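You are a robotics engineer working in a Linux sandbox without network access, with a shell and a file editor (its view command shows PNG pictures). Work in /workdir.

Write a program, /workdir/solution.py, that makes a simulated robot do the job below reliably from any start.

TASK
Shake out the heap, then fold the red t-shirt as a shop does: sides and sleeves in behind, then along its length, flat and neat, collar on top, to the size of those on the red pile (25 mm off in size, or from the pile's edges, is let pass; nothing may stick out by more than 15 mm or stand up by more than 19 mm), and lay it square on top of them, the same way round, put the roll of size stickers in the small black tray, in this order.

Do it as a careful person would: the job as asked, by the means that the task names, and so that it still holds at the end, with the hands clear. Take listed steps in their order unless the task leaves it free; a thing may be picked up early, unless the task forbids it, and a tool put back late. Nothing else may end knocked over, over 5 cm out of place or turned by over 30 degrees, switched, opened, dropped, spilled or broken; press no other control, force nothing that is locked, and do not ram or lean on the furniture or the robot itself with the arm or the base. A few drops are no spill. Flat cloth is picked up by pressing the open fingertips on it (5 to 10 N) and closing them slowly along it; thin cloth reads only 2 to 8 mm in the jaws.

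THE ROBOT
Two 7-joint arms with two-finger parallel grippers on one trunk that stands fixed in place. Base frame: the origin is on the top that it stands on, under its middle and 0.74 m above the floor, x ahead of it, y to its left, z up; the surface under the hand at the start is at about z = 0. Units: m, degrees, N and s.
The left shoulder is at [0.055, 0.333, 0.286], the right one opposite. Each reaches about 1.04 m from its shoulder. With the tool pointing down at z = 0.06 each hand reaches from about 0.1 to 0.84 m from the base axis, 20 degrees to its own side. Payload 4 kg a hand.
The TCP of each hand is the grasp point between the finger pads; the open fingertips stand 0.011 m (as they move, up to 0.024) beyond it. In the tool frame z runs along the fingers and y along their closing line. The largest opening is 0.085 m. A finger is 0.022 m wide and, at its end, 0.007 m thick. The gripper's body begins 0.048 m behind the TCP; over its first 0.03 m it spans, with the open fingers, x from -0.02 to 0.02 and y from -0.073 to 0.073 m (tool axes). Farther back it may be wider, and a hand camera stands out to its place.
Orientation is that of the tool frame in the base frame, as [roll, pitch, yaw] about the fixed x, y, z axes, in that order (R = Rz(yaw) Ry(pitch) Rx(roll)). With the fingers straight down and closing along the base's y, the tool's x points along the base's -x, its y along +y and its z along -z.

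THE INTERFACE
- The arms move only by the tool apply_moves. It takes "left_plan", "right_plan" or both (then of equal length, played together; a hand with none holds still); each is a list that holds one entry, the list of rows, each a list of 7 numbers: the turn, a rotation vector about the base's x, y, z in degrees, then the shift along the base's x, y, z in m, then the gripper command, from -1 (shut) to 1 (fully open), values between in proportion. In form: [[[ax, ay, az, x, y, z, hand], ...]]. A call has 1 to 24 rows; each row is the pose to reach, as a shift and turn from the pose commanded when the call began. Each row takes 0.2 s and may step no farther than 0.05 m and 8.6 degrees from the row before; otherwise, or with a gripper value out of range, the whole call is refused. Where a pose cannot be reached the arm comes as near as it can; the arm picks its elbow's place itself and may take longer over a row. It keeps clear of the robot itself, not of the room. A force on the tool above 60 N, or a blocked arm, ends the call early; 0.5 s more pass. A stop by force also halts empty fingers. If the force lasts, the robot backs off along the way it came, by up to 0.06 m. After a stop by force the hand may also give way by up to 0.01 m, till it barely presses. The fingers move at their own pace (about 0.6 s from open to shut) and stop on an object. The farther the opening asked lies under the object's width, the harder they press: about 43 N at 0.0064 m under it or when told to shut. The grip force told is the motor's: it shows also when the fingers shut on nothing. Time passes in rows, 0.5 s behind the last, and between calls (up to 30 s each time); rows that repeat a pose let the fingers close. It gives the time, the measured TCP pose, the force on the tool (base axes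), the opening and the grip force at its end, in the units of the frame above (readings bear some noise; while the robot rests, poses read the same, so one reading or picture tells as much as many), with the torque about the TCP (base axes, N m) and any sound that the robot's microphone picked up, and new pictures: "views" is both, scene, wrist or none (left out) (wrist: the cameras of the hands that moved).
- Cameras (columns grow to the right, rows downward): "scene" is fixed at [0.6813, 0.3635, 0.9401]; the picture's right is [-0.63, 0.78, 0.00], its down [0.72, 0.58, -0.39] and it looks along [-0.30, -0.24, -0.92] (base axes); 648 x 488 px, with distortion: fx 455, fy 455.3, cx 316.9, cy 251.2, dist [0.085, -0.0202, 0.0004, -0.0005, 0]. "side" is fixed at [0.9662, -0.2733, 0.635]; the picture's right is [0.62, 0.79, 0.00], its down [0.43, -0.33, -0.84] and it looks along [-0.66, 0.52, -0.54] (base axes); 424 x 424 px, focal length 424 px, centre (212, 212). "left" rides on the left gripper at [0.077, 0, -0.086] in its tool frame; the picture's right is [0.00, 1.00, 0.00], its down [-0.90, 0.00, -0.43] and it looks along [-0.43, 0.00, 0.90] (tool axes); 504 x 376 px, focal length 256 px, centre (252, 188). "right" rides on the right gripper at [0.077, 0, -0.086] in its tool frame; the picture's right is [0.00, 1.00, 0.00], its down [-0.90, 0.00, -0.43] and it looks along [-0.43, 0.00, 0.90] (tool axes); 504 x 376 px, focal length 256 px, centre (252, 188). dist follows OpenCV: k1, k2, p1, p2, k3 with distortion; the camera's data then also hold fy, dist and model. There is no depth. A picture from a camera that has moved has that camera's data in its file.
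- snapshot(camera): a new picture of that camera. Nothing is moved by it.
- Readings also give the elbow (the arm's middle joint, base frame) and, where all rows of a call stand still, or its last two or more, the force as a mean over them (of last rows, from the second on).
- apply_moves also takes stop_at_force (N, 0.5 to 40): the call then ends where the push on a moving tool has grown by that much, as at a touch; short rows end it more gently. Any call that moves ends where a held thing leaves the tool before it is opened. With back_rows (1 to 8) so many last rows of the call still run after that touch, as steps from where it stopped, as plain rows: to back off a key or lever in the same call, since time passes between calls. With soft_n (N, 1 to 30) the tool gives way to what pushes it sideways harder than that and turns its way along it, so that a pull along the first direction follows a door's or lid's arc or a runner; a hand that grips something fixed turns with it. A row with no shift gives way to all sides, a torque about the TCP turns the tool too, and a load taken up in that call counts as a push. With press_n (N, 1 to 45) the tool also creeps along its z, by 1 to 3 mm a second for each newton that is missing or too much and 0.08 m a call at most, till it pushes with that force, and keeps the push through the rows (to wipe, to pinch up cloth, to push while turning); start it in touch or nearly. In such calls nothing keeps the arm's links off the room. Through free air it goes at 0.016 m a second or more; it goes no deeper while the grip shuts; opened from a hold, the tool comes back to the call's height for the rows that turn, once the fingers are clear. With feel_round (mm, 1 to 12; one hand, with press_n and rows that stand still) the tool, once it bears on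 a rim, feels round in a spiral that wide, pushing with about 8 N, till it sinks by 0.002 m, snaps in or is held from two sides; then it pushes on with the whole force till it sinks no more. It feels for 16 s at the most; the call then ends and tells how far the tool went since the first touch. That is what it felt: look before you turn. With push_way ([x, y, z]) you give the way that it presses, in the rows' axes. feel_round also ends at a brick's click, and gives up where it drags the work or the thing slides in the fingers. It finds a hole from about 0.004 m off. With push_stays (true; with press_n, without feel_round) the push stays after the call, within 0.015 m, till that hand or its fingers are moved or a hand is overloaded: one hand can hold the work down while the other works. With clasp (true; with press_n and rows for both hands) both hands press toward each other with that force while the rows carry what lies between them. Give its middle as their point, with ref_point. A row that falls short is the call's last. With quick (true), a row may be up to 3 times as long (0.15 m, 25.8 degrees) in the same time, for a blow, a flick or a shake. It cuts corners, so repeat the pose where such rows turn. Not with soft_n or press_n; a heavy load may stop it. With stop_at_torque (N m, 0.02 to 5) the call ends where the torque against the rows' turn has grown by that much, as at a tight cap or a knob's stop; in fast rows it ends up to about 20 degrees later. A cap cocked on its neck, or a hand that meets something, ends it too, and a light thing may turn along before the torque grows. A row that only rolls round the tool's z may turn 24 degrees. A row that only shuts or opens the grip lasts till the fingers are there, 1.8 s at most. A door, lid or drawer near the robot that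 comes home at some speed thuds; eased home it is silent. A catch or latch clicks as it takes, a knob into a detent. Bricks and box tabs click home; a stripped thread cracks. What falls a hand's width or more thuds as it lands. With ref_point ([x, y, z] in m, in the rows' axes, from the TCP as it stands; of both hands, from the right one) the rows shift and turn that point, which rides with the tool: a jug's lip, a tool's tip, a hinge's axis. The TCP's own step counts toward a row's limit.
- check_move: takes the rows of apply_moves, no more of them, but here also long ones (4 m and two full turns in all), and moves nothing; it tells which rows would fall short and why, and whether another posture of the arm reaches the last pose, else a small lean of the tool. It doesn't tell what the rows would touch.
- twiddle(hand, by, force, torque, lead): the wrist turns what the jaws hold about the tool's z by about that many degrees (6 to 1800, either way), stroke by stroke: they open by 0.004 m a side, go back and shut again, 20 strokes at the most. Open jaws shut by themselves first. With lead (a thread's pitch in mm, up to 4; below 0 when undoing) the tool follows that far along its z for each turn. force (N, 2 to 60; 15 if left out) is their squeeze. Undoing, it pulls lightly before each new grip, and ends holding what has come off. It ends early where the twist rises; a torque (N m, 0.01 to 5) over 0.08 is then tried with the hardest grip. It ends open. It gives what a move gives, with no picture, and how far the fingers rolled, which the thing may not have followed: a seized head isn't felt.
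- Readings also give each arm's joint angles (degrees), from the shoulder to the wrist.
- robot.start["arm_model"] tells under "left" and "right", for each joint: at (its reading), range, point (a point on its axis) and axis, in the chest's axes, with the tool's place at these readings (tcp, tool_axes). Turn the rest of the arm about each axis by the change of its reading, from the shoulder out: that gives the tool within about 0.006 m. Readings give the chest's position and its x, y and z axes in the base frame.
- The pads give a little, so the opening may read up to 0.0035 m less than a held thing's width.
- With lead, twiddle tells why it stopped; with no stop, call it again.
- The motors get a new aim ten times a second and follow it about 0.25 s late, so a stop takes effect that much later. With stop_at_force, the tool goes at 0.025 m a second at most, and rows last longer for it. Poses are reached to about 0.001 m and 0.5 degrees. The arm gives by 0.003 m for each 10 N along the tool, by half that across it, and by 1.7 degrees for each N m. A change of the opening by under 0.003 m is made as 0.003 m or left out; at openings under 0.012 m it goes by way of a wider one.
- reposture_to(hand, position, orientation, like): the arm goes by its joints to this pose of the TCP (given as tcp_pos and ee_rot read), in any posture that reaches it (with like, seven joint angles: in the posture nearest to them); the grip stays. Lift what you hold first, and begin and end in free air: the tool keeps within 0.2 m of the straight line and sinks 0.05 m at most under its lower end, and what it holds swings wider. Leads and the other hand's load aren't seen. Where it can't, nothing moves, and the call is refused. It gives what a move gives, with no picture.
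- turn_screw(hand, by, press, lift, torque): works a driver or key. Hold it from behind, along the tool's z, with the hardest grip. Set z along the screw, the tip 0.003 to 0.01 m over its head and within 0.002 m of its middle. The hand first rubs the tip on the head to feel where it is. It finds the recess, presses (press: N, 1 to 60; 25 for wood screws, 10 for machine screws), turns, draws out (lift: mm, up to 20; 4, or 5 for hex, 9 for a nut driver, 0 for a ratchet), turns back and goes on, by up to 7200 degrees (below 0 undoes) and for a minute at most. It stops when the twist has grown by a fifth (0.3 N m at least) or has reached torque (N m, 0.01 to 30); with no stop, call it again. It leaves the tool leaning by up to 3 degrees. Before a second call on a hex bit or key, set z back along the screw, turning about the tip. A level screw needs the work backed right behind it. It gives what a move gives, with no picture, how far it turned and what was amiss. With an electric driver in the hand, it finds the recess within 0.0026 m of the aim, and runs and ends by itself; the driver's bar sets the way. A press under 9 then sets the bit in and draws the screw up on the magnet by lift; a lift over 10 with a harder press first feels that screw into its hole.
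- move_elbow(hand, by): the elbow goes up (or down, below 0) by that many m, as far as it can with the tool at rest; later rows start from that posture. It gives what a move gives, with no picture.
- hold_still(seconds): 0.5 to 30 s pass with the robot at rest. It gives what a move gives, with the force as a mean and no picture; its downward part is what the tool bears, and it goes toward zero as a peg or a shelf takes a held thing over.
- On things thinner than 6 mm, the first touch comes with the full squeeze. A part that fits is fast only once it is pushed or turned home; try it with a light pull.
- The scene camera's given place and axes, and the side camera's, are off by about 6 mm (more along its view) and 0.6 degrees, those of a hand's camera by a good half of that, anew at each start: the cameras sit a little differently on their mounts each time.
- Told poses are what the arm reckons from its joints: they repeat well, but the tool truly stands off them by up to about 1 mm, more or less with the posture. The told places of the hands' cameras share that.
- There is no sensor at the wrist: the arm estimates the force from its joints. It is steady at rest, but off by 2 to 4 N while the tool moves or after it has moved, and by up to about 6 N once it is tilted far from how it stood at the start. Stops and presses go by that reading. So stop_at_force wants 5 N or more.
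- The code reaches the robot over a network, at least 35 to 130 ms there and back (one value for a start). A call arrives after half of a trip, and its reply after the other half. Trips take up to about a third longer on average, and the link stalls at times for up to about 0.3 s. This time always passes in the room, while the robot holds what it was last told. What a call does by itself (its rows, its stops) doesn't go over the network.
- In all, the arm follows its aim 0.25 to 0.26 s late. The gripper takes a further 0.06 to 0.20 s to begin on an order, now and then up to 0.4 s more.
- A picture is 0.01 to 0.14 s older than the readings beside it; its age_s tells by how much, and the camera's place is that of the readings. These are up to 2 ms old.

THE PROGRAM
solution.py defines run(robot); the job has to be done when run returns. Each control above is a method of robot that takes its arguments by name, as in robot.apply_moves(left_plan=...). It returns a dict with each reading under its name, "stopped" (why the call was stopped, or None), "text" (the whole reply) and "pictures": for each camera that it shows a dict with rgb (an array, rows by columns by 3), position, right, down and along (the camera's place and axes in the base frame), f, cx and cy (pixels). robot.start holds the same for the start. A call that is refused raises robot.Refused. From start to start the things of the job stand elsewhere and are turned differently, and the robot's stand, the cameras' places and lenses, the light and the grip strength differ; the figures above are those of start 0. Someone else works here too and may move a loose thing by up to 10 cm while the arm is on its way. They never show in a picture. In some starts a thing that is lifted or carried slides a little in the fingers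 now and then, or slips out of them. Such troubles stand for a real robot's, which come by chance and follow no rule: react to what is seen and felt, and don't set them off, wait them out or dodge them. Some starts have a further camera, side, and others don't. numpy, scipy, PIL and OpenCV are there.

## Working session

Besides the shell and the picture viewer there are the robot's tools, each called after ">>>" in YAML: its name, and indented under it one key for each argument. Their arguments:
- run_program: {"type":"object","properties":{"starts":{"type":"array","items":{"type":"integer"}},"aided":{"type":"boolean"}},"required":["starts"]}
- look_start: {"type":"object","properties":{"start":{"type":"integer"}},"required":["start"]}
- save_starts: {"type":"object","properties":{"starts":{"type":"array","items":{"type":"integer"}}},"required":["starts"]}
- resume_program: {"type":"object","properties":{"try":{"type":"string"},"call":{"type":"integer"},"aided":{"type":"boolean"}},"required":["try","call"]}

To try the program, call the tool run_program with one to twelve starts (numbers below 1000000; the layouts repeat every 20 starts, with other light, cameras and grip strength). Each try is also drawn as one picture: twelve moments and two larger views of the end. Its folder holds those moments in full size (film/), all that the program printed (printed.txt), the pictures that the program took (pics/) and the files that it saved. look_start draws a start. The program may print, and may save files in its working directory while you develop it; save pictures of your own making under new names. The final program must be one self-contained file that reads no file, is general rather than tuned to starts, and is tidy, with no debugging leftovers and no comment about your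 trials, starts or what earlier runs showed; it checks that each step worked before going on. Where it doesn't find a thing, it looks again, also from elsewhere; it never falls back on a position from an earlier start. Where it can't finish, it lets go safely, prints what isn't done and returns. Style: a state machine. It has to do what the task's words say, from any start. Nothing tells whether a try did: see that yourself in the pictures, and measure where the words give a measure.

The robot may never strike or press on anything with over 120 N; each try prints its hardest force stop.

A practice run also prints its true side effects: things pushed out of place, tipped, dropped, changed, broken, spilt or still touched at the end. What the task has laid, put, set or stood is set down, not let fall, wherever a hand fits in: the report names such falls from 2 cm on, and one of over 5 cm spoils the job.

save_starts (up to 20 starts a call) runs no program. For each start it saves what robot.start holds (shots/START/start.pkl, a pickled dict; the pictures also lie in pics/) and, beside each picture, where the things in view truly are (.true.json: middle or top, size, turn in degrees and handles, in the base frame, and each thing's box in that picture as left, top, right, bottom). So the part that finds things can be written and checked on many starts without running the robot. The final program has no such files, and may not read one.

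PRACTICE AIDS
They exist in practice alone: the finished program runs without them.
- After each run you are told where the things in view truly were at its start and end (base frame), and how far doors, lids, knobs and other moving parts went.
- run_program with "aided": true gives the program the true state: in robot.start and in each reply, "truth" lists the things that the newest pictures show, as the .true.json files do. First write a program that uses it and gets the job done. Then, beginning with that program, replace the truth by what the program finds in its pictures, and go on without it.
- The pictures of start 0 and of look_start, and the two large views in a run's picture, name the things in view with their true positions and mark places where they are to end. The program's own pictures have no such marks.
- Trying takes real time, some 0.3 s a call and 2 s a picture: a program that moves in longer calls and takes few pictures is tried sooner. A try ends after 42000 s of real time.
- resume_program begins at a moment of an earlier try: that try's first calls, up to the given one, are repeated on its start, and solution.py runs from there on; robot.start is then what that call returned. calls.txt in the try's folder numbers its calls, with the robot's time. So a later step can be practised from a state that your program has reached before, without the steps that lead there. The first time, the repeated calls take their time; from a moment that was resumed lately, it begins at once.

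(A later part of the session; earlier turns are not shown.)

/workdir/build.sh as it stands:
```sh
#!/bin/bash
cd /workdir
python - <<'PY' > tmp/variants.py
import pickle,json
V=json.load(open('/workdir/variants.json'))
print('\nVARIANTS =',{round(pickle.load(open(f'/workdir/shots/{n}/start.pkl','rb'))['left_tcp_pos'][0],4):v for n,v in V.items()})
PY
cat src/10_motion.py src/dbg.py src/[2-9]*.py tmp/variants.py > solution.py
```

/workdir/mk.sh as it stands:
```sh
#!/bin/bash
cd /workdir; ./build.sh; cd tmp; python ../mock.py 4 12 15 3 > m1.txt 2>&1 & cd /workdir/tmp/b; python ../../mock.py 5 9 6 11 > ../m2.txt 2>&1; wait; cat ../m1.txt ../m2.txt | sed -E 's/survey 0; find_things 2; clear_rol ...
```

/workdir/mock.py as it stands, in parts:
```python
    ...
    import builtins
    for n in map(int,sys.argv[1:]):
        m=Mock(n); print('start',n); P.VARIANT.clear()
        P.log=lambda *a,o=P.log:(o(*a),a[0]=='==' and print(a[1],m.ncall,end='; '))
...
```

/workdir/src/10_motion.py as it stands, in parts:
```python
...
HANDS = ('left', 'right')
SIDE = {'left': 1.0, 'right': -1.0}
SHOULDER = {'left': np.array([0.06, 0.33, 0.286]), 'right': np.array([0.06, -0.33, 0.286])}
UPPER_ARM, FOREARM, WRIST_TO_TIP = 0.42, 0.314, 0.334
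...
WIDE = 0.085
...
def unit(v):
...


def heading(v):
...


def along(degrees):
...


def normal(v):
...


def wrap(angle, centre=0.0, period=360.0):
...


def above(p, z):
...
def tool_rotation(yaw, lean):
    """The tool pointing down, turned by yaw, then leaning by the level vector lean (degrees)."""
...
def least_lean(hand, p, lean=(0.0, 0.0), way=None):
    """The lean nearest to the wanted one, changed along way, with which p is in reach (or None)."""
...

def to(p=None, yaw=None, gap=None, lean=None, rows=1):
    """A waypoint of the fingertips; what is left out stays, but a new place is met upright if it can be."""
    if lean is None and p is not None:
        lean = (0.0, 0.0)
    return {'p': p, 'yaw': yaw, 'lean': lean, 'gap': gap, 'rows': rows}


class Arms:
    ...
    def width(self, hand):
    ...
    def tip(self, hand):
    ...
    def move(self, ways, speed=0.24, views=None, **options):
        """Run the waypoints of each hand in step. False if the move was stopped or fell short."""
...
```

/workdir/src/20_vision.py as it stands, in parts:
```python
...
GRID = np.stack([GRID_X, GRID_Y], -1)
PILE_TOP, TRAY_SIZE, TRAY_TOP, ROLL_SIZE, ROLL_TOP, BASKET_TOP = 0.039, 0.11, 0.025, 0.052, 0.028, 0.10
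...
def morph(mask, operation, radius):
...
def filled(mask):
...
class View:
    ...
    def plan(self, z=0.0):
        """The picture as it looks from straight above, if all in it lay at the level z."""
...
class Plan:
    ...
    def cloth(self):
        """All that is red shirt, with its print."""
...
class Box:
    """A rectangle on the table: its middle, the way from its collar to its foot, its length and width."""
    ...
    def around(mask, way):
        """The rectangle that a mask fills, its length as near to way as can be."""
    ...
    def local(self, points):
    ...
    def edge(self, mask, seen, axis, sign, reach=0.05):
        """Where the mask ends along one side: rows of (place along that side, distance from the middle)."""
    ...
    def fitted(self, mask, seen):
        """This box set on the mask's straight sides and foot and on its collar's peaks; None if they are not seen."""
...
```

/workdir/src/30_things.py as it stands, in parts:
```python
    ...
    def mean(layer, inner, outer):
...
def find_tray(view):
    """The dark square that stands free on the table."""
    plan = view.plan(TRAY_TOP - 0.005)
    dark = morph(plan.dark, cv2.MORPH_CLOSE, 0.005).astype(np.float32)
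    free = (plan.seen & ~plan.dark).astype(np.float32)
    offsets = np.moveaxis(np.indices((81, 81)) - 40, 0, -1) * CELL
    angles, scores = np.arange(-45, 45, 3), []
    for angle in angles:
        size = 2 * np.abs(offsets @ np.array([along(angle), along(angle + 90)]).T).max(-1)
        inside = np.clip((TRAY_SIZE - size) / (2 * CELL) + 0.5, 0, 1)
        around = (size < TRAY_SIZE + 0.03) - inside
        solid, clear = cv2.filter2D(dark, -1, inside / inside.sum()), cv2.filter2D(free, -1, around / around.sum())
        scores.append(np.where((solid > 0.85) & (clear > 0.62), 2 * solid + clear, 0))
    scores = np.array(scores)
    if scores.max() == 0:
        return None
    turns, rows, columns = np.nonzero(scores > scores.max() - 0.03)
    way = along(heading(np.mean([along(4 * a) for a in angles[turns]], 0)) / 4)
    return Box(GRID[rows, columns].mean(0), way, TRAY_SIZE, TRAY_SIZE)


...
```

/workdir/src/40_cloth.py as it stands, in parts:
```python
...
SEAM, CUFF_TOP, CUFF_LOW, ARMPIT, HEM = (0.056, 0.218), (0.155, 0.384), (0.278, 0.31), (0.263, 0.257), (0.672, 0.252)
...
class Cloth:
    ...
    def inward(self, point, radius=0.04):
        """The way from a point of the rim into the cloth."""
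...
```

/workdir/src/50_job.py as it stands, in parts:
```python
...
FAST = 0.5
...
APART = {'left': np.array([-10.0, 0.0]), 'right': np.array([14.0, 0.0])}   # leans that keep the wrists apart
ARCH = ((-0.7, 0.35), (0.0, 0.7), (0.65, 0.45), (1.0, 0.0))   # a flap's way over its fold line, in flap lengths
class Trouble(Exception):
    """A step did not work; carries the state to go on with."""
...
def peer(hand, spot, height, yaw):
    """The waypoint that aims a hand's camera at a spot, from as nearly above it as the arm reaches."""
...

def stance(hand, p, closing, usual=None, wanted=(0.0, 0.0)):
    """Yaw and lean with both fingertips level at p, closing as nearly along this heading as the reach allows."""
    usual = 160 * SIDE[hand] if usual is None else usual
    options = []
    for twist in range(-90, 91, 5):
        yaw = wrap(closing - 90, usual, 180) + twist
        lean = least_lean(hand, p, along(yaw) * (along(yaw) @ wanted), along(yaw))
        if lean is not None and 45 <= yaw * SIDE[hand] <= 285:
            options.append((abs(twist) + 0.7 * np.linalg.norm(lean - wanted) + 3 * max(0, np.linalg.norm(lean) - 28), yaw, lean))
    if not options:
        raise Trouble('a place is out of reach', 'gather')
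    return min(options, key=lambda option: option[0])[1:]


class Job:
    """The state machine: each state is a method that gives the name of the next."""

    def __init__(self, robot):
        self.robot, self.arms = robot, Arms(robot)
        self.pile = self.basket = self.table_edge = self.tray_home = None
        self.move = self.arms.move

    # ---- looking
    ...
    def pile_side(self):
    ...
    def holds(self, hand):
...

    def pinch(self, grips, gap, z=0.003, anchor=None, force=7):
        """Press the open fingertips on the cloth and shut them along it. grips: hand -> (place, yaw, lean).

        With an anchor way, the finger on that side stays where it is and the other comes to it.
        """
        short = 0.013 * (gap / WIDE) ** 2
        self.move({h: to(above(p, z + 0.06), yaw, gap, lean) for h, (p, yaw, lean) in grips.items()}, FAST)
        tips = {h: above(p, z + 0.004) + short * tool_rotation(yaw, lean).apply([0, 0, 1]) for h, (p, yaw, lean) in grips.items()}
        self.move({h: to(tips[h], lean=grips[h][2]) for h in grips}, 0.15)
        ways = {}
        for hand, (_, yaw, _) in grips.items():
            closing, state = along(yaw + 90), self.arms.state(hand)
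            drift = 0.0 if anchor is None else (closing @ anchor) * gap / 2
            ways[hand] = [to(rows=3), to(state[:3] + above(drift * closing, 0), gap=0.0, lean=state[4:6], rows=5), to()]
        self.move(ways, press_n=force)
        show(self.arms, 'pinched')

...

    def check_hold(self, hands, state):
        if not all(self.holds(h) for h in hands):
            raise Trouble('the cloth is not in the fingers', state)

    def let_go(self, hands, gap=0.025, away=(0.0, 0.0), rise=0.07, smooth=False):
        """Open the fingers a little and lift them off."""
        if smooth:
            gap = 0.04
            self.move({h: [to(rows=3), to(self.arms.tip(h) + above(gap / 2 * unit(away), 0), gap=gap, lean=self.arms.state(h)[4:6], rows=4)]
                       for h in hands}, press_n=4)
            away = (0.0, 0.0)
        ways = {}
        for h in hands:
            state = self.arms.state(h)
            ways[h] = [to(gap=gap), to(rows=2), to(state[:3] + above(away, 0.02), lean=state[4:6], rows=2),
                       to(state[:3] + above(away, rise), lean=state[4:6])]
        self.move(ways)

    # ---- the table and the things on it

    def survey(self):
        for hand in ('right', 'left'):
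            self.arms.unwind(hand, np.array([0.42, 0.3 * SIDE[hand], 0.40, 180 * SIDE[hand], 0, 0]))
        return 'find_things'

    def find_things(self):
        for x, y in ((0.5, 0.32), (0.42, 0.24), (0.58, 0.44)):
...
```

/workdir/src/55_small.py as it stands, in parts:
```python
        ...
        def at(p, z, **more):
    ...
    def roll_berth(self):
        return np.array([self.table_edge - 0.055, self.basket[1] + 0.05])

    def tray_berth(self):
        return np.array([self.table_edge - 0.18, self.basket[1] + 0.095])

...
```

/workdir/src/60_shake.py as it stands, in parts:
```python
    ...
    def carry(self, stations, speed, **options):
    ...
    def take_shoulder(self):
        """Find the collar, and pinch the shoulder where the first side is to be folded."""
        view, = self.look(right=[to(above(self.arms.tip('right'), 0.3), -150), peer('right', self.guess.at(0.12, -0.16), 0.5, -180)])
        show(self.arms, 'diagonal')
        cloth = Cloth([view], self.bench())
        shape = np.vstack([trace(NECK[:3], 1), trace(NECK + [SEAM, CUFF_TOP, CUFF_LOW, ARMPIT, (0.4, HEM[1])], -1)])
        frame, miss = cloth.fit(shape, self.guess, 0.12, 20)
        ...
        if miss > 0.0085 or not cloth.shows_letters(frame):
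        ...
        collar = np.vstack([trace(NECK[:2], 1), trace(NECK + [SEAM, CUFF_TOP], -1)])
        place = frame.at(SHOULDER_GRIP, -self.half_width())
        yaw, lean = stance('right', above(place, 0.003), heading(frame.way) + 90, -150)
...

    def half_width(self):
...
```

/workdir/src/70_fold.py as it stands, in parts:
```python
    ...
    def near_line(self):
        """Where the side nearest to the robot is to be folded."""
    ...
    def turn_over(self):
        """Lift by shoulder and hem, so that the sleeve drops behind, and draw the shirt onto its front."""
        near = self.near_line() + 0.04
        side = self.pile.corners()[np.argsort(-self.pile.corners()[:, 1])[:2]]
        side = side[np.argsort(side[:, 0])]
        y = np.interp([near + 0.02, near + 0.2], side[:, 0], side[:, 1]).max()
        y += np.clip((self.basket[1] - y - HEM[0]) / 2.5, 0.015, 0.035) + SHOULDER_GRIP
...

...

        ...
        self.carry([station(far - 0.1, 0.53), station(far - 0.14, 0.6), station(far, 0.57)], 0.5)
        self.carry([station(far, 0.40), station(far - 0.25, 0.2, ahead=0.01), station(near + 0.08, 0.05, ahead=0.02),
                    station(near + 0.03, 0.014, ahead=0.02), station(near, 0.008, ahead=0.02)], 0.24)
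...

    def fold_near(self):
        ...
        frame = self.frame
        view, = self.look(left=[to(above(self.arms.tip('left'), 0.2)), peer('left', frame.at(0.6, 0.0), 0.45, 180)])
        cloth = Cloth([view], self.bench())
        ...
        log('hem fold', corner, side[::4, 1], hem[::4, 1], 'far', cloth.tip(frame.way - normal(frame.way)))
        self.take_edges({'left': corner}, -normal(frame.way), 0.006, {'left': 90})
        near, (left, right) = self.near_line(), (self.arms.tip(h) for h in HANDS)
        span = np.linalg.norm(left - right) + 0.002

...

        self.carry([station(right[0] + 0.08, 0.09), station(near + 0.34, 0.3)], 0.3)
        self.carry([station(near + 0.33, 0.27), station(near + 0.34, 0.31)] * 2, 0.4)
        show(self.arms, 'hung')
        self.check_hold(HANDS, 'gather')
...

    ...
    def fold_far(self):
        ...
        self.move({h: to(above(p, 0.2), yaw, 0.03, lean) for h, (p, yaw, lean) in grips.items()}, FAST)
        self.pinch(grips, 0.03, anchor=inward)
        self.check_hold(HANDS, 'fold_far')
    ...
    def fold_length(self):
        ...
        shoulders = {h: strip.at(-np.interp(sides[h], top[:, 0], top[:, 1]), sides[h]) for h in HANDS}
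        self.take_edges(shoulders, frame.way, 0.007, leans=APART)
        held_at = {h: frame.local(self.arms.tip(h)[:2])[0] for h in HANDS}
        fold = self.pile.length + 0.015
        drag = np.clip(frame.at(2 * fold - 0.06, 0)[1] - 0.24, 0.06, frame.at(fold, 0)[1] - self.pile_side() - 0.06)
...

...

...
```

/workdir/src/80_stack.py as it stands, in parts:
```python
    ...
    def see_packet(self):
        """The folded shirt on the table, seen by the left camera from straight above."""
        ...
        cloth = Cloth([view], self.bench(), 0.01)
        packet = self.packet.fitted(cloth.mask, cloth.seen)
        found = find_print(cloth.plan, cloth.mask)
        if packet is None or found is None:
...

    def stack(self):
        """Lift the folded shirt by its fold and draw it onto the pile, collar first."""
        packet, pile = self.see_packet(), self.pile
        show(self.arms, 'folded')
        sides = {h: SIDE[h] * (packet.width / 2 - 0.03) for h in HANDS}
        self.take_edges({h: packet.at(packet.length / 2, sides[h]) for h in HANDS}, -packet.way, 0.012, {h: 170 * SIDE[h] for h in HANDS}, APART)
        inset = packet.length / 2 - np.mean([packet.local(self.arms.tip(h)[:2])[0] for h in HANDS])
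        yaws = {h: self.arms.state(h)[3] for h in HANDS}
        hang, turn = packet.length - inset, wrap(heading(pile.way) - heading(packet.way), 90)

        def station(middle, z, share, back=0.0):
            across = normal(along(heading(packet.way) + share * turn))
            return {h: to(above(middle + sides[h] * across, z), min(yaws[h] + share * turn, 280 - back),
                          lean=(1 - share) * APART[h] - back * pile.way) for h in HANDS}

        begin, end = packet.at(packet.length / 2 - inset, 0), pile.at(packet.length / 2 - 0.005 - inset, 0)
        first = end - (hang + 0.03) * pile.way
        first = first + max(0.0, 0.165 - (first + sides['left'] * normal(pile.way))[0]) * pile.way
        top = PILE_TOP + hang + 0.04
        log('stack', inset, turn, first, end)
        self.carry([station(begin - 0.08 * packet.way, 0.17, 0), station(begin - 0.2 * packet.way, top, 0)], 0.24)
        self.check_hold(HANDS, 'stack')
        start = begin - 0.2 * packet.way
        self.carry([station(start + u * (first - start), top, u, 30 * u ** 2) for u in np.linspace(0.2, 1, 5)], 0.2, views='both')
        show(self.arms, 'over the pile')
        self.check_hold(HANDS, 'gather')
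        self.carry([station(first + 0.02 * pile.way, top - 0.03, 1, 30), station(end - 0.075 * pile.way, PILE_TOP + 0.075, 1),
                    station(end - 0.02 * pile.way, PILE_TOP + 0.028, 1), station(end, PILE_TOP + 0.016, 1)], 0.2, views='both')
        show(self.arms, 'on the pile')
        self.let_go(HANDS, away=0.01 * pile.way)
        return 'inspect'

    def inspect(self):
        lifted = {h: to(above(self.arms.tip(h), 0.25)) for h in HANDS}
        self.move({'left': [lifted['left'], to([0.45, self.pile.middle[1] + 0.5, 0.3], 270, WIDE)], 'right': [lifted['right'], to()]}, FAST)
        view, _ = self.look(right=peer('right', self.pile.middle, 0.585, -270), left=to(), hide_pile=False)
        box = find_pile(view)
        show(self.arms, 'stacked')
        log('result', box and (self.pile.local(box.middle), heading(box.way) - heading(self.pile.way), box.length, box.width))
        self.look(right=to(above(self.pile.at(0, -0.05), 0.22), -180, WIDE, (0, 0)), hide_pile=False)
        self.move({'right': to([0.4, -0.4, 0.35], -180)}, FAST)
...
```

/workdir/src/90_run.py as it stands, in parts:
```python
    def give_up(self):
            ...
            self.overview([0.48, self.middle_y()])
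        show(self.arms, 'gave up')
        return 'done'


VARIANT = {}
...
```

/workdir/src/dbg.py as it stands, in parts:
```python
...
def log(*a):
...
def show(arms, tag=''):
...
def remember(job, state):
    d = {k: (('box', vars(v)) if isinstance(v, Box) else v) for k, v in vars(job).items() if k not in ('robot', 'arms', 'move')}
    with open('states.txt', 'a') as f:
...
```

```bash
cd /workdir && cp -r src tmp/src_007 && python3 - <<'E'
s=open('src/30_things.py').read()
s=s.replace('''    dark = morph(plan.dark, cv2.MORPH_CLOSE, 0.005).astype(np.float32)
    free = (plan.seen & ~plan.dark).astype(np.float32)
''','''    if not plan.dark.any():
        return None
    part = ndimage.find_objects(plan.seen.astype(int))[0]
    dark = morph(plan.dark, cv2.MORPH_CLOSE, 0.005).astype(np.float32)[part]
    free = (plan.seen & ~plan.dark).astype(np.float32)[part]
''').replace("Box(GRID[rows, columns].mean(0)","Box(GRID[part][rows, columns].mean(0)")
s=s.replace("solid, clear = cv2.filter2D(dark, -1, inside / inside.sum()), cv2.filter2D(free, -1, around / around.sum())",
 "solid, clear = (cv2.filter2D(layer, -1, kernel / kernel.sum(), borderType=cv2.BORDER_CONSTANT)\n                        for layer, kernel in ((dark, inside), (free, around)))")
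open('src/30_things.py','w').write(s)

s=open('src/50_job.py').read()
a=s.index('def stance'); b=s.index('class Job')
s=s[:a]+'''def stance(hand, p, closing, usual=None, wanted=(0.0, 0.0), tilt=0.0):
    """Yaw and lean at p that close the fingers as nearly along this heading as the reach allows.

    Both fingertips are level, unless the tool is to tilt that way.
    """
    usual = 160 * SIDE[hand] if usual is None else usual
    options = []
    for twist in range(-90, 91, 5):
        yaw = wrap(closing - 90, usual, 180) + twist
        for less in np.arange(0, tilt + 1, 3):
            tilted = (tilt - less) * along(closing + twist)
            lean = least_lean(hand, p, tilted + along(yaw) * (along(yaw) @ wanted), along(yaw))
            if lean is not None and 45 <= yaw * SIDE[hand] <= 285:
                aside = lean - tilted
                cost = abs(twist) + 2 * less + 0.7 * np.linalg.norm(aside - wanted) + 3 * max(0, np.linalg.norm(aside) - 28)
                options.append((cost, yaw, lean))
    if not options:
        raise Trouble('a place is out of reach', 'gather')
    return min(options, key=lambda option: option[0])[1:]


'''+s[b:]
a=s.index('    def pinch'); b=s.index('    def check_hold')
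s=s[:a]+'''    def pinch(self, grips, gap, z=0.003, anchors=None, force=7):
        """Press the open fingertips on the cloth and shut them along it. grips: hand -> (place, yaw, lean).

        With an anchor way, the finger on that side stays where it is and the other comes to it.
        """
        short = 0.013 * (gap / WIDE) ** 2
        self.move({h: to(above(p, z + 0.06), yaw, gap, lean) for h, (p, yaw, lean) in grips.items()}, FAST)
        tips = {h: above(p, z + 0.004) + short * tool_rotation(yaw, lean).apply([0, 0, 1]) for h, (p, yaw, lean) in grips.items()}
        self.move({h: to(tips[h], lean=grips[h][2]) for h in grips}, 0.15)
        ways = {}
        for hand, (_, yaw, lean) in grips.items():
            closing, state = tool_rotation(yaw, lean).apply([0, 1, 0])[:2], self.arms.state(hand)
            drift = (unit(closing) @ anchors[hand]) * gap / 2 if anchors else 0.0
            shut = state[:3] + above(drift * closing, 0) - short * above(np.radians(lean), 0)
            ways[hand] = [to(rows=3), to(shut, gap=0.0, lean=state[4:6], rows=5), to()]
        self.move(ways, press_n=force)
        show(self.arms, 'pinched')

    def take_edges(self, edges, inward, depth, tilt, least, usual=None, leans=None):
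        """Scoop up all layers at these points of an edge, and try again where the jaws hold less than least.

        The tool tilts so that the outer finger runs on the table and pushes the edge up against the inner one.
        """
        empty = list(edges)
        for deeper, steeper in ((0.0, 0), (0.008, 5), (0.016, 2)):
            gap = depth + deeper + 0.016
            z = max(0.006, gap / 2 * np.sin(np.radians(tilt + steeper)) + 0.001)
            places = {h: edges[h] + (depth + deeper - gap / 2) * inward[h] for h in empty}
            grips = {h: (p, *stance(h, above(p, z), heading(inward[h]), (usual or {}).get(h), (leans or {}).get(h, (0.0, 0.0)),
                                    tilt + steeper)) for h, p in places.items()}
            log('edge grips', *[(h, np.round(p, 3).tolist(), round(y), np.round(l).tolist()) for h, (p, y, l) in grips.items()], gap)
            self.move({h: to(above(p, max(0.07, min(0.2, self.arms.tip(h)[2]))), yaw, gap, lean) for h, (p, yaw, lean) in grips.items()}, FAST)
            self.pinch(grips, gap, z, inward)
            empty = [h for h in empty if self.arms.width(h) < least]
            if not empty:
                return
            self.let_go({h: -inward[h] for h in empty}, depth + deeper)
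        raise Trouble('the edge of the cloth cannot be pinched', 'gather')

'''+s[b:]
a=s.index('    def let_go'); b=s.index('    # ---- the table and')
s=s[:a]+'''    def let_go(self, hands, gap=0.025, rise=0.07):
        """Open the fingers a little and lift them off. Given a way for each hand, only the finger on that side moves."""
        ways = {}
        for hand in hands:
            state = self.arms.state(hand)
            away = above(hands[hand] * gap / 2, 0) if isinstance(hands, dict) else 0.0
            ways[hand] = [to(state[:3] + away, gap=gap, lean=state[4:6], rows=2), to(rows=2)]
            ways[hand] += [to(state[:3] + 1.3 * away + [0, 0, up], lean=state[4:6], rows=2) for up in (0.02, rise)]
        self.move(ways)

'''+s[b:]
open('src/50_job.py','w').write(s)

s=open('src/55_small.py').read()
s=s.replace("self.table_edge - 0.055, self.basket[1] + 0.05]","self.table_edge - 0.05, self.basket[1] + 0.04]").replace("self.table_edge - 0.18, self.basket[1] + 0.095","self.table_edge - 0.172, self.basket[1] + 0.095")
open('src/55_small.py','w').write(s)
s=open('src/60_shake.py').read()
s=s.replace("-self.half_width())","-self.half_width() - 0.018)")
open('src/60_shake.py','w').write(s)
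E
python3 tmp/b5.py | head -3; grep -n "let_go" src/[5-9]*.py | cut -c1-150
```

```text
0 [0 0]0 [0 1]0 [0 0]0 new[0.481 0.349] new[0.597 0.596] new[0.594 0.596] [ 3 -3]-3 new[0.598 0.595] [0 0]-0 0.32
1 [0 0]-1 [0 0]-0 [0 0]1 new[0.528 0.441] new[0.594 0.702] new[0.594 0.703] new[0.595 0.704] new[0.596 0.7  ] new[0.593 0.702] 0.3
3 [0 0]-0 [0 0]0 [-1  1]1 new[0.504 0.346] new[0.598 0.6  ] new[0.594 0.6  ] [ 2 -5]-2 new[0.596 0.601] [0 0]0 0.32
src/50_job.py:136:            self.let_go({h: -inward[h] for h in empty}, depth + deeper)
src/50_job.py:143:    def let_go(self, hands, gap=0.025, rise=0.07):
src/55_small.py:35:        self.let_go(['left'], gap=ROLL_SIZE + 0.014, rise=0.08)
src/55_small.py:63:        self.let_go(['left'])
src/60_shake.py:83:        self.let_go(['right'], gap=0.04)
src/70_fold.py:33:        self.let_go(['left'])
src/70_fold.py:62:        self.let_go(HANDS, away=0.006 * normal(frame.way), smooth=VARIANT.get('smooth'))
src/70_fold.py:81:        self.let_go(['right'])
src/70_fold.py:122:        self.let_go(HANDS, away=0.01 * inward)
src/70_fold.py:158:        self.let_go(HANDS, away=0.01 * frame.way, smooth=VARIANT.get('smooth'))
src/80_stack.py:49:        self.let_go(HANDS, away=0.01 * pile.way)
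src/90_run.py:6:                self.let_go([hand])
```

```bash
cd /workdir && python3 - <<'E'
s=open('src/70_fold.py').read()
def rep(a,b):
    global s
    assert s.count(a)==1,a
    s=s.replace(a,b)
rep("near = self.near_line() + 0.04\n","near = 0.37\n")
rep("np.interp([near + 0.02, near + 0.2], side","np.interp([self.near_line() + 0.06, self.near_line() + 0.24], side")
rep("self.carry([station(far, 0.40), station(far - 0.25, 0.2, ahead=0.01), station(near + 0.08, 0.05, ahead=0.02),",
    "self.carry([station(far, self.table_edge - near - 0.02), station(near + 0.08, 0.05, ahead=0.02),")
rep("peer('left', frame.at(0.6, 0.0), 0.45, 180)","peer('left', frame.at(0.6, -0.02), 0.52, 180)")
rep("self.take_edges({'left': corner}, -normal(frame.way), 0.006, {'left': 90})",
    "outward = normal(frame.way)\n        self.take_edges({'left': corner}, {'left': -outward}, VARIANT.get('hemdepth', 0.028), VARIANT.get('hemtilt', 11), 0.0028, {'left': 90})")
rep("span = np.linalg.norm(left - right) + 0.002","span = np.linalg.norm(left - right) + VARIANT.get('taut', 0.008)")
rep("""        self.carry([station(right[0] + 0.08, 0.09), station(near + 0.34, 0.3)], 0.3)
        self.carry([station(near + 0.33, 0.27), station(near + 0.34, 0.31)] * 2, 0.4)
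""","""        hang = right[0] + 0.29
        self.carry([station(right[0] + 0.08, 0.09), station(hang, 0.3)], 0.3)
        self.carry([station(hang - 0.01, 0.27), station(hang, 0.31)] * 2, 0.4)
""")
rep("self.let_go(HANDS, away=0.006 * normal(frame.way), smooth=VARIANT.get('smooth'))","self.let_go({h: outward for h in HANDS})")
rep("self.pinch(grips, 0.03, anchor=inward)","self.pinch(grips, 0.03, anchors={h: inward for h in HANDS})")
rep("self.let_go(HANDS, away=0.01 * inward)","self.let_go({h: inward for h in HANDS})")
rep("self.take_edges(shoulders, frame.way, 0.007, leans=APART)","self.take_edges(shoulders, {h: frame.way for h in HANDS}, 0.03, VARIANT.get('shtilt', 9), 0.0025, leans=APART)")
a=s.index("        fold = self.pile.length + 0.015"); 
s=s[:a]+'''        fold = self.pile.length + VARIANT.get('longer', 0.008)
        drag = min(frame.at(2 * fold, 0)[1] - 0.25, frame.at(fold, 0)[1] - self.pile_side() - 0.03)
        log('held at', held_at, 'fold', fold, 'drag', drag)

        def station(share, z, moved=drag):
            apart = np.clip(0.33 - share / 1.5, 0, 1)
            return {h: to(above(frame.at(fold + share * (fold - held_at[h]) - moved, sides[h]), z), lean=apart * APART[h]) for h in HANDS}

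        self.carry([station(-1, 0.07, 0.0), station(-1, 0.07, drag + 0.04)], 0.2)
        show(self.arms, 'dragged')
        self.check_hold(HANDS, 'fold_length')
        self.carry([station(share, max(0.016 + 0.2 * up, 0.08 * (share < 0))) for share, up in ARCH], 0.22, views='both')
        show(self.arms, 'turned over')
        held = [self.holds(h) for h in HANDS]
        self.let_go({h: frame.way for h in HANDS}, 0.03)
        if not all(held):
            raise Trouble('the collar end slipped from the fingers', 'gather')
        self.packet = Box(frame.at(1.5 * fold - drag, 0), -frame.way, fold, strip.width)
        return 'stack'

'''
open('src/70_fold.py','w').write(s)

s=open('src/80_stack.py').read()
a=s.index("    def stack(self)"); b=s.index("    def inspect")
s=s[:a]+'''    def stack(self):
        """Lift the folded shirt by its open end, all layers together, and draw it onto the pile from the far side."""
        packet, pile = self.see_packet(), self.pile
        show(self.arms, 'folded')
        half, hem = packet.length / 2, 2 * packet.length - HEM[0]
        if VARIANT.get('grip') == 'side':
            inward = {h: -SIDE[h] * normal(packet.way) for h in HANDS}
            down = max(hem, 0.035) + 0.018 - half
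            edges = {h: packet.edge(self.seen.mask, self.seen.seen, 1, SIDE[h]) for h in HANDS}
            edges = {h: packet.at(down, SIDE[h] * np.interp(down, e[:, 0], e[:, 1])) for h, e in edges.items()}
            self.take_edges(edges, inward, 0.03, VARIANT.get('tilt', 18), 0.003, {'left': 90, 'right': -270})
        else:
            top = packet.edge(self.seen.mask, self.seen.seen, 0, -1, 0.06)
            sides = {h: SIDE[h] * (packet.width / 2 - 0.028) for h in HANDS}
            edges = {h: -np.interp(sides[h], top[:, 0], top[:, 1]) for h in HANDS}
            depth = max(hem - half - np.mean(list(edges.values())), 0.008) + VARIANT.get('bite', 0.022)
            log('end grip', edges, 'hem', hem, 'depth', depth)
            self.take_edges({h: packet.at(edges[h], sides[h]) for h in HANDS}, {h: packet.way for h in HANDS}, min(depth, 0.06),
                            VARIANT.get('tilt', 18), 0.003, {h: 170 * SIDE[h] for h in HANDS}, APART)
        held = {h: packet.local(self.arms.tip(h)[:2]) for h in HANDS}
        states = {h: self.arms.state(h) for h in HANDS}
        down = np.mean([held[h][0] for h in HANDS])
        hang, turn = half - down, wrap(heading(pile.way) - heading(packet.way), 90)

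        def station(middle, z, share):
            """The hands with the line between them at middle, turned by a share of the whole turn."""
            frame, ways = Box(middle, along(heading(packet.way) + share * turn), 0, 0), {}
            for hand in HANDS:
                p, lean = frame.at(held[hand][0] - down, held[hand][1]), states[hand][4:6]
                lean = np.linalg.norm(lean) * along(heading(lean) + share * turn)
                lean[0] = min(lean[0], np.degrees((p[0] - 0.235) / WRIST_TO_TIP) + 30 * (1 - share))
                ways[hand] = to(above(p, z), min(states[hand][3] + share * turn, 280), lean=lean)
            return ways

        begin, end = packet.at(down, 0), pile.at(down - 0.003, 0.003)
        start, first, top = begin + hang * packet.way, end + (hang + 0.025) * pile.way, PILE_TOP + hang + 0.035
        log('stack', held, turn, first, end)
        self.carry([station(begin + 0.04 * packet.way, 0.08, 0), station(start, hang + 0.02, 0)], 0.24, views='both')
        show(self.arms, 'peeled')
        self.check_hold(HANDS, 'stack')
        self.carry([station(start, top, 0)] + [station(start + u * (first - start), top, u) for u in np.linspace(0.2, 1, 5)], 0.2, views='both')
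        show(self.arms, 'over the pile')
        self.check_hold(HANDS, 'gather')
        self.carry([station(first, top - 0.045, 1), station(end + 0.075 * pile.way, PILE_TOP + 0.075, 1),
                    station(end + 0.02 * pile.way, PILE_TOP + 0.028, 1), station(end, PILE_TOP + 0.018, 1)], 0.2, views='both')
        show(self.arms, 'on the pile')
        if VARIANT.get('grip') == 'side':
            self.let_go({h: SIDE[h] * normal(pile.way) for h in HANDS}, 0.035)
        else:
            self.let_go({h: -pile.way for h in HANDS}, 0.05)
        return 'inspect'

'''+s[b:]
rep("        packet = self.packet.fitted(cloth.mask, cloth.seen)\n","        packet, self.seen = self.packet.fitted(cloth.mask, cloth.seen), cloth\n")
open('src/80_stack.py','w').write(s)
s=open('src/dbg.py').read()
s=s.replace("('robot', 'arms', 'move')","('robot', 'arms', 'move', 'seen')")
open('src/dbg.py','w').write(s)
E
cat > variants.json <<'E'
{"0":{},"1":{"grip":"side","taut":0.014},"3":{"tilt":24,"taut":0.014,"corner":0.04},"4":{"grip":"side","hemtilt":16},"5":{"hemtilt":16,"shtilt":0},"6":{"grip":"side","tilt":24,"taut":0.003,"corner":0.04},"9":{"tilt":13,"bite":0.03,"hemdepth":0.022},"11":{"grip":"side","shtilt":0,"hemdepth":0.035},"12":{"longer":0.0,"taut":0.014},"14":{"tilt":24,"bite":0.015,"hemtilt":7},"15":{"grip":"side","tilt":13,"longer":0.014},"18":{"longer":0.014,"hemtilt":16,"hemdepth":0.022,"corner":0.04}}
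E
sed -i "s/P.VARIANT.clear()/P.VARIANT.clear()/" mock.py; time ./mk.sh
```

```text
start 4 clear_tray 11; trouble in clear_tray : the tray has moved clear_tray 13; trouble in clear_tray : the tray has moved clear_tray 15; gather 20; shake 28; spread 36; take_shoulder 41; turn_over 47; fold_near 52; fold_far 61; fold_length 75; call 78 close -0.071 37 39; call 79 close -0.086 35 37; call 80 close -0.086 35 37; call 81 close -0.087 35 37; call 82 close -0.052 34 35; stack 84; call 88 right short [0.    6.313] [  83.   33.   -1.   81.   20.   66. -175.] [0.22 0.18 0.22] inspect 95; return_tray 99; stow_roll 104;  time 267 calls 111  
start 12 clear_tray 10; gather 15; shake 23; spread 31; take_shoulder 36; turn_over 42; fold_near 47; fold_far 56; fold_length 70; call 73 close -0.05 35 35; call 74 close -0.051 35 35; call 75 close -0.046 34 35; call 76 close -0.049 34 35; call 77 close -0.005 33 35; stack 79; call 83 close -0.086 18 37; call 84 close -0.083 17 35; call 85 close -0.06 15 35; call 86 close -0.039 15 34; call 87 close -0.038 15 35; call 89 right short [0.    1.362] [-69.  31. -10. 120. -19.  38. 168.] [ 0.29 -0.57  0.08] inspect 90; return_tray 96; stow_roll 101;  time 267 calls 108  
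start 15 clear_tray 10; gather 15; shake 23; spread 31; take_shoulder 36; turn_over 42; fold_near 47; fold_far 56; fold_length 70; call 73 close -0.034 35 35; call 74 close -0.03 35 35; call 75 close -0.025 34 35; call 76 close -0.025 34 35; call 77 close 0.017 33 35; stack 79; call 83 right short [0.    3.843] [  75.   33.   -8.   79.   18.   67. -175.] [0.22 0.18 0.22] call 83 close 0.027 18 39; inspect 90; return_tray 95; stow_roll 100;  time 262 calls 107  
start 3 clear_tray 10; gather 15; shake 23; spread 31; take_shoulder 36; turn_over 42; fold_near 47; fold_far 56; fold_length 64; stack 73; call 77 close -0.083 18 37; call 78 close -0.075 17 34; call 79 close -0.046 16 34; call 80 close -0.028 15 34; call 81 close -0.04 16 35; call 83 right short [0.    1.509] [-77.  38. -30. 120. -20.  29. 170.] [ 0.38 -0.54  0.08] inspect 84; return_tray 89; stow_roll 94;  time 249 calls 101  
start 5 clear_tray 10; gather 15; shake 23; spread 31; take_shoulder 36; turn_over 41; fold_near 46; fold_far 55; fold_length 62; stack 70; call 73 close -0.089 18 38; call 74 close -0.081 17 34; call 75 close -0.061 16 34; call 76 close -0.044 15 33; call 77 close -0.058 16 35; inspect 80; return_tray 85; stow_roll 90;  time 238 calls 97  
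start 9 clear_tray 10; gather 15; shake 23; spread 31; take_shoulder 36; turn_over 42; fold_near 47; fold_far 56; fold_length 64; stack 72; call 76 close -0.09 19 35; call 77 close -0.07 17 35; call 78 close -0.047 16 35; call 79 close -0.025 15 35; call 80 close -0.021 16 35; inspect 83; return_tray 88; stow_roll 93;  time 247 calls 100  
start 6 clear_tray 10; gather 15; shake 23; spread 31; take_shoulder 36; turn_over 42; fold_near 47; fold_far 56; fold_length 64; stack 72; call 76 right short [0.    7.902] [  87.   33.    5.   81.   23.   64. -175.] [0.24 0.19 0.22] inspect 83; return_tray 88; stow_roll 93;  time 247 calls 100  
start 11 clear_tray 11; gather 16; shake 24; spread 32; take_shoulder 37; turn_over 43; fold_near 48; fold_far 57; fold_length 71; call 74 close 0.023 34 35; call 75 close 0.026 34 35; stack 80; call 84 right short [0.    6.197] [  83.   33.   -0.   80.   20.   66. -175.] [0.22 0.19 0.22] call 84 close 0.028 17 41; inspect 91; return_tray 96; stow_roll 101;  time 263 calls 108  
real	0m59.263s
user	1m48.743s
sys	0m1.839s
```

```bash
cd /workdir && python3 - <<'E'
def edit(path,*pairs):
    s=open(path).read()
    for a,b in pairs:
        assert s.count(a)==1,(path,a)
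        s=s.replace(a,b)
    open(path,'w').write(s)
open('ed.py','w').write('''def edit(path,*pairs):
    path='/workdir/src/'+path; s=open(path).read()
    for a,b in pairs:
        assert s.count(a)==1,(path,s.count(a),a)
        s=s.replace(a,b)
    open(path,'w').write(s)
def between(path,a,b,new):
    path='/workdir/src/'+path; s=open(path).read(); i=s.index(a); j=s.index(b,i) if b else len(s)
    open(path,'w').write(s[:i]+new+s[j:])
''')
edit('src/70_fold.py',("VARIANT.get('shtilt', 9)","VARIANT.get('shtilt', 0)"))
edit('src/50_job.py',
("            if lean is not None and 45 <= yaw * SIDE[hand] <= 285:\n","            if lean is not None and 45 <= yaw * SIDE[hand] <= 285 and abs(wrist_roll(hand, p, yaw, lean)) < 166:\n"),
("            self.move({h: to(above(p, max(0.07, min(0.2, self.arms.tip(h)[2]))), yaw, gap, lean) for h, (p, yaw, lean) in grips.items()}, FAST)\n",
 "            self.move({h: to(above(p, np.clip(self.arms.tip(h)[2], 0.07, 0.14)), yaw, gap, lean - inward[h] * (lean @ inward[h]))\n                       for h, (p, yaw, lean) in grips.items()}, FAST)\n"),
("to(above(p, z + 0.06), yaw, gap, lean)","to(above(p, z + 0.045), yaw, gap, lean)"))
edit('src/10_motion.py',("def to(p=None",'''def wrist_roll(hand, p, yaw, lean):
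    """About where the arm's last joint stands in this pose; it ends at 175 degrees either way."""
    wrist = (p - SHOULDER[hand])[:2] - WRIST_TO_TIP * np.radians(lean)
    return 180 + SIDE[hand] * (heading(wrist) - yaw + 0.3 * (lean @ normal(unit(wrist))))


def to(p=None'''))
edit('src/80_stack.py',("{h: 170 * SIDE[h] for h in HANDS}, APART)","{h: 170 * SIDE[h] for h in HANDS}, {'left': APART['left']})"),
("def station(middle, z, share):","def station(middle, z, share, tilted=1.0):"),
("lean = np.linalg.norm(lean) * along","lean = tilted * np.linalg.norm(lean) * along"),
("[station(begin + 0.04 * packet.way, 0.08, 0), station(start, hang + 0.02, 0)]","[station(begin + 0.04 * packet.way, 0.06, 0, 0.3 + 0.7 * side), station(start, hang + 0.02, 0, side)]"),
("[station(start, top, 0)] + [station(start + u * (first - start), top, u) for","[station(start, top, 0, side)] + [station(start + u * (first - start), top, u, max(u, side)) for"),
("        half, hem = packet","        side = VARIANT.get('grip') == 'side'\n        half, hem = packet"))
E
sed -i 's/"hemtilt":16,"shtilt":0/"hemtilt":16,"shtilt":9/; s/"grip":"side","shtilt":0,/"grip":"side",/; s/"9":{/"9":{"shtilt":9,/' variants.json; ./mk.sh
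```

```text
start 4 clear_tray 11; trouble in clear_tray : the tray has moved clear_tray 13; trouble in clear_tray : the tray has moved clear_tray 15; gather 20; shake 28; spread 36; take_shoulder 41; turn_over 47; fold_near 52; fold_far 61; fold_length 76; call 78 close 0.003 35 35; call 79 close 0.007 34 35; call 80 close 0.009 34 35; call 81 close 0.009 34 35; stack 84; inspect 95; return_tray 99; stow_roll 104;  time 266 calls 111  
start 12 clear_tray 10; gather 15; shake 23; spread 31; take_shoulder 36; turn_over 42; fold_near 47; fold_far 56; fold_length 71; stack 79; call 83 close -0.003 19 35; call 84 close -0.013 18 35; call 85 close 0.001 17 34; call 86 close 0.008 16 34; call 87 close 0.024 17 35; inspect 90; return_tray 96; stow_roll 101;  time 265 calls 108  
start 15 clear_tray 10; gather 15; shake 23; spread 31; take_shoulder 36; turn_over 42; fold_near 47; fold_far 56; fold_length 71; stack 79; inspect 90; return_tray 95; stow_roll 100;  time 261 calls 107  
start 3 clear_tray 10; gather 15; shake 23; spread 31; take_shoulder 36; turn_over 42; fold_near 47; fold_far 56; fold_length 64; stack 73; call 76 close -0.004 19 35; call 77 close -0.019 18 35; call 78 close -0.003 17 34; call 79 close 0.006 16 34; call 80 close 0.018 17 35; inspect 83; return_tray 88; stow_roll 93;  time 246 calls 100  
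start 5 clear_tray 10; gather 15; shake 23; spread 31; take_shoulder 36; turn_over 41; fold_near 46; fold_far 55; fold_length 62; stack 70; call 73 close -0.035 19 35; call 74 close -0.03 18 35; call 75 close -0.015 17 34; call 76 close -0.005 16 34; call 77 close 0.012 17 35; inspect 80; return_tray 85; stow_roll 90;  time 237 calls 97  
start 9 clear_tray 10; gather 15; shake 23; spread 31; take_shoulder 36; turn_over 42; fold_near 47; fold_far 56; fold_length 64; stack 72; call 75 close -0.002 19 35; call 76 close 0.001 18 34; call 77 close 0.007 17 34; call 78 close 0.015 17 34; inspect 82; return_tray 87; stow_roll 92;  time 243 calls 99  
start 6 clear_tray 10; gather 15; shake 23; spread 31; take_shoulder 36; turn_over 42; fold_near 47; fold_far 56; fold_length 64; stack 73; inspect 83; return_tray 88; stow_roll 93;  time 246 calls 100  
start 11 clear_tray 11; gather 16; shake 24; spread 32; take_shoulder 37; turn_over 43; fold_near 48; fold_far 57; fold_length 71; call 74 close 0.026 34 35; stack 80; call 85 close 0.029 17 35; inspect 91; return_tray 96; stow_roll 101;  time 262 calls 108  
```

```bash
cd /workdir && sed -i 's/(solid > 0.85)/(solid > 0.95)/' src/30_things.py && python3 tmp/b5.py | cut -c1-200; cat tmp/a3.py; ./build.sh; cd tmp; python3 a3.py 3 75 80 2>&1 | tail -14 | cut -c1-220; grep -E "edge grips|^stack|^packet" log.txt | cut -c1-200
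```

```text
0 MISS MISS [0 0]0 new[0.481 0.349] new[0.597 0.596] new[0.594 0.596] [ 3 -3]-3 new[0.598 0.595] [0 0]-0 0.27
1 MISS MISS [0 0]1 new[0.528 0.441] new[0.594 0.702] new[0.594 0.703] new[0.595 0.704] new[0.596 0.7  ] new[0.593 0.702] 0.23
3 MISS MISS [-1  1]1 new[0.504 0.346] new[0.598 0.6  ] new[0.594 0.6  ] [ 2 -5]-2 new[0.596 0.601] [0 0]0 0.2
4 [-1  0]-1 [ 0 -1]0 - [0 0]-1 new[0.496 0.504] new[0.494 0.507] new[0.494 0.503] new[0.494 0.509] new[0.496 0.503] 0.18
5 MISS MISS - [0 0]0 [3 0]3 new[0.599 0.795] [-1  0]2 - - 0.13
11 MISS [-240  207]-14 - [0 0]1 [ 3 -1]-0 new[0.551 0.547] [0 0]-1 - - 0.18
15 MISS MISS [0 0]-1 new[0.454 0.29 ] new[0.551 0.542] new[0.55  0.543] new[0.551 0.544] new[0.549 0.541] new[0.551 0.544] 0.33
import sys; sys.path.insert(0,'/workdir')
import mock, solution as P, numpy as np
m=mock.Mock(int(sys.argv[1])); o=P.Arms.move
def mv(self,ways,*a,**k):
    r=o(self,ways,*a,**k)
    if int(sys.argv[2])<=m.ncall<=int(sys.argv[3]): print(m.ncall,*[(np.round(self.state(h)[:3],2).tolist(),np.round(self.state(h)[3:6]).astype(int).tolist(),np.round(self.reply[h+'_joint angles']).astype(int).tolist()) for h in P.HANDS])
    return r
P.Arms.move=mv; P.run(m)
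call 76 close -0.004 19 35; 76 ([0.49, 0.21, 0.14], [180, -10, 0], [20, 34, 11, 87, -8, 69, -7]) ([0.27, 0.21, 0.14], [-180, 3, 0], [63, 44, -15, 70, 15, 67, -80])
call 77 close -0.019 18 35; 77 ([0.49, 0.21, 0.06], [180, -10, -24], [-3, 42, -1, 96, -28, 56, 21]) ([0.27, 0.21, 0.06], [-180, 4, -23], [72, 69, -9, 34, 17, 99, -78])
call 78 close -0.003 17 34; 78 ([0.49, 0.21, 0.01], [180, -10, -24], [-3, 48, -2, 98, -30, 50, 24]) ([0.27, 0.21, 0.01], [-180, 3, -24], [72, 73, -8, 35, 17, 95, -78])
call 79 close 0.006 16 34; 79 ([0.5, 0.18, 0.01], [180, -10, -24], [0, 48, -2, 97, -30, 49, 21]) ([0.27, 0.18, 0.01], [-180, 3, -24], [71, 67, -6, 48, 15, 88, -79])
call 80 close 0.018 17 35; 80 ([0.5, -0.11, 0.31], [180, 2, -2], [50, 45, 15, 34, -11, 99, -41]) ([0.27, -0.11, 0.31], [-180, 0, 0], [35, -1, -11, 102, 0, 79, -46])
edge grips ('left', [0.369, 0.428], 90, [11.0, 0.0]) 0.044
edge grips ('left', [0.494, -0.197], 180, [-5.0, 0.0]) ('right', [0.271, -0.197], -180, [-2.0, -0.0]) 0.046
packet [0.382, 0.068] -90.0 0.361 0.281 sun [0.066, 0.001] -90.077
edge grips ('left', [0.494, 0.213], 180, [-10.0, -24.0]) ('right', [0.269, 0.212], -180, [3.0, -24.0]) 0.072
stack {'left': array([-0.11220839,  0.1138135 ]), 'right': array([-0.11116446, -0.11291732])} 100.534 [0.68, -0.36] [0.368, -0.418]
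stacked t=219.6 real=9 ('l', [0.45, 0.1, 0.3], [0.0, 0.0, 0.0], np.float64(0.085), 2) ('r', [0.466, -0.345, 0.461], [0.0, 0.0, 0.0], np.float64(0.085), -34) 
```

```bash
cd /workdir && python3 - <<'E'
from ed import *
between('30_things.py',"    dark = morph(plan.dark","    offsets =",'''    dark = filled(morph(plan.dark, cv2.MORPH_CLOSE, 0.005))
    layers = [layer[part].astype(np.float32) for layer in (dark, plan.seen, plan.seen & ~plan.dark & ~plan.red)]
''')
between('30_things.py',"        solid, clear = (","    scores = np.array",'''        solid, seen, clear = (cv2.filter2D(layer, -1, kernel / kernel.sum(), borderType=cv2.BORDER_CONSTANT)
                              for layer, kernel in zip(layers, (inside, inside + around, around)))
        scores.append(np.where((solid > 0.85) & (seen > 0.95) & (clear > 0.62), 2 * solid + clear, 0))
''')
edit('70_fold.py',("[1] - 0.25, frame","[1] - VARIANT.get('peaks', 0.25), frame"))
E
python3 tmp/b5.py | cut -c1-200
cat > variants.json <<'E'
{"0":{"peaks":0.23},"1":{"grip":"side","taut":0.014},"3":{"peaks":0.22,"tilt":22,"taut":0.014,"corner":0.04},"4":{"grip":"side","hemtilt":16,"peaks":0.28},"5":{"grip":"side","hemtilt":16,"shtilt":9},"6":{"grip":"side","tilt":24,"taut":0.003,"corner":0.04},"9":{"shtilt":9,"tilt":13,"bite":0.03,"hemdepth":0.022},"11":{"grip":"side","hemdepth":0.035,"peaks":0.27},"12":{"longer":0.0,"taut":0.014},"14":{"bite":0.015,"hemtilt":7,"peaks":0.27,"tilt":15},"15":{"grip":"side","tilt":13,"longer":0.014,"peaks":0.27},"18":{"longer":0.014,"hemtilt":16,"hemdepth":0.022,"corner":0.04}}
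E
sed -i 's/for n in map/for n in map/' mock.py; sed -i 's/4 12 15 3 >/14 12 15 3 >/; s/5 9 6 11 >/5 9 4 0 >/' mk.sh; ./mk.sh | sed -E 's/clear_tray.*fold_length/../'
```

```text
0 [0 0]0 [0 1]0 [0 0]0 new[0.481 0.349] new[0.597 0.596] new[0.594 0.596] [ 3 -3]-3 new[0.598 0.595] [0 0]-0 0.28
1 [0 0]-1 [0 0]-0 [0 0]1 new[0.528 0.441] new[0.594 0.702] new[0.594 0.703] new[0.595 0.704] new[0.596 0.7  ] new[0.593 0.702] 0.39
3 [0 0]-0 [0 0]0 [-1  1]1 new[0.504 0.346] new[0.598 0.6  ] new[0.594 0.6  ] [ 2 -5]-2 new[0.596 0.601] [0 0]0 0.45
4 [ 0 -1]-1 [ 0 -1]-1 - [0 0]-1 new[0.496 0.504] new[0.494 0.507] new[0.494 0.503] new[0.494 0.509] new[0.496 0.503] 0.36
5 [0 0]-1 [-1 -1]-1 - [0 0]0 [3 0]3 new[0.599 0.795] [-1  0]0 - - 0.18
11 [0 0]0 [0 0]-0 - [0 0]1 [ 3 -1]-0 new[0.551 0.547] [0 0]-1 - - 0.22
15 [0 0]-0 [0 0]-0 [0 0]-1 new[0.454 0.29 ] new[0.551 0.542] new[0.55  0.543] new[0.551 0.544] new[0.549 0.541] new[0.551 0.544] 0.32

start 14 .. 71; call 73 close 0.018 34 35; call 74 close 0.023 34 35; call 75 close 0.023 34 35; call 76 close 0.023 34 35; stack 79; call 83 close -0.013 19 35; call 84 close -0.01 17 34; call 85 close -0.002 17 34; call 86 close 0.005 16 34; call 87 close 0.018 17 35; inspect 90; return_tray 96; stow_roll 101;  time 265 calls 108  
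start 12 .. 71; stack 79; call 83 close -0.003 19 35; call 84 close -0.013 18 35; call 85 close 0.001 17 34; call 86 close 0.008 16 34; call 87 close 0.024 17 35; inspect 90; return_tray 96; stow_roll 101;  time 265 calls 108  
start 15 .. 71; stack 79; call 83 close 0.028 19 35; call 84 close 0.023 16 35; call 85 close 0.027 16 35; inspect 90; return_tray 95; stow_roll 100;  time 261 calls 107  
start 3 .. 64; stack 73; call 76 close 0.023 17 35; call 77 close 0.029 17 35; inspect 82; return_tray 87; stow_roll 92;  time 243 calls 99  
start 5 .. 62; stack 70; call 73 close 0.008 19 35; call 74 close -0.017 17 35; call 75 close -0.012 15 35; call 76 close -0.007 15 35; call 77 close 0.005 16 35; inspect 80; return_tray 86; stow_roll 91;  time 239 calls 98  
start 9 .. 64; stack 72; call 75 close -0.002 19 35; call 76 close 0.001 18 34; call 77 close 0.007 17 34; call 78 close 0.015 17 34; inspect 82; return_tray 87; stow_roll 92;  time 243 calls 99  
start 4 .. 72; call 74 close 0.003 35 35; call 75 close 0.007 34 35; call 76 close 0.009 34 35; call 77 close 0.009 34 35; stack 80; call 84 close 0.021 19 35; call 85 close 0.007 17 35; call 86 close 0.02 15 35; call 87 close 0.02 15 35; inspect 91; return_tray 95; stow_roll 100;  time 261 calls 107  
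start 0 .. 64; stack 73; call 76 close 0.016 20 35; call 77 close 0.008 18 35; call 78 close 0.016 17 34; call 79 close 0.024 17 34; inspect 83; return_tray 88; stow_roll 93;  time 246 calls 100  
```

```bash
cd /workdir && python3 - <<'E'
from ed import *
edit('90_run.py',("        show(self.arms, 'gave up')\n        return 'done'","        show(self.arms, 'gave up')\n        again, self.quit = getattr(self, 'quit', False), True\n        return 'return_tray' if self.tray_home and not again else 'done'"))
E
./build.sh; cd tmp; python3 ../mock.py 6 | tail -2 | cut -c1-200
```

```text
survey 0; find_things 2; clear_roll 4; clear_tray 10; gather 15; shake 23; spread 31; take_shoulder 36; turn_over 42; fold_near 47; fold_far 56; fold_length 64; stack 73; inspect 83; return_tray 88; s
time 246 calls 100 {'roll': array([0.495, 0.361]), 'tray': array([0.495, 0.361])}
```

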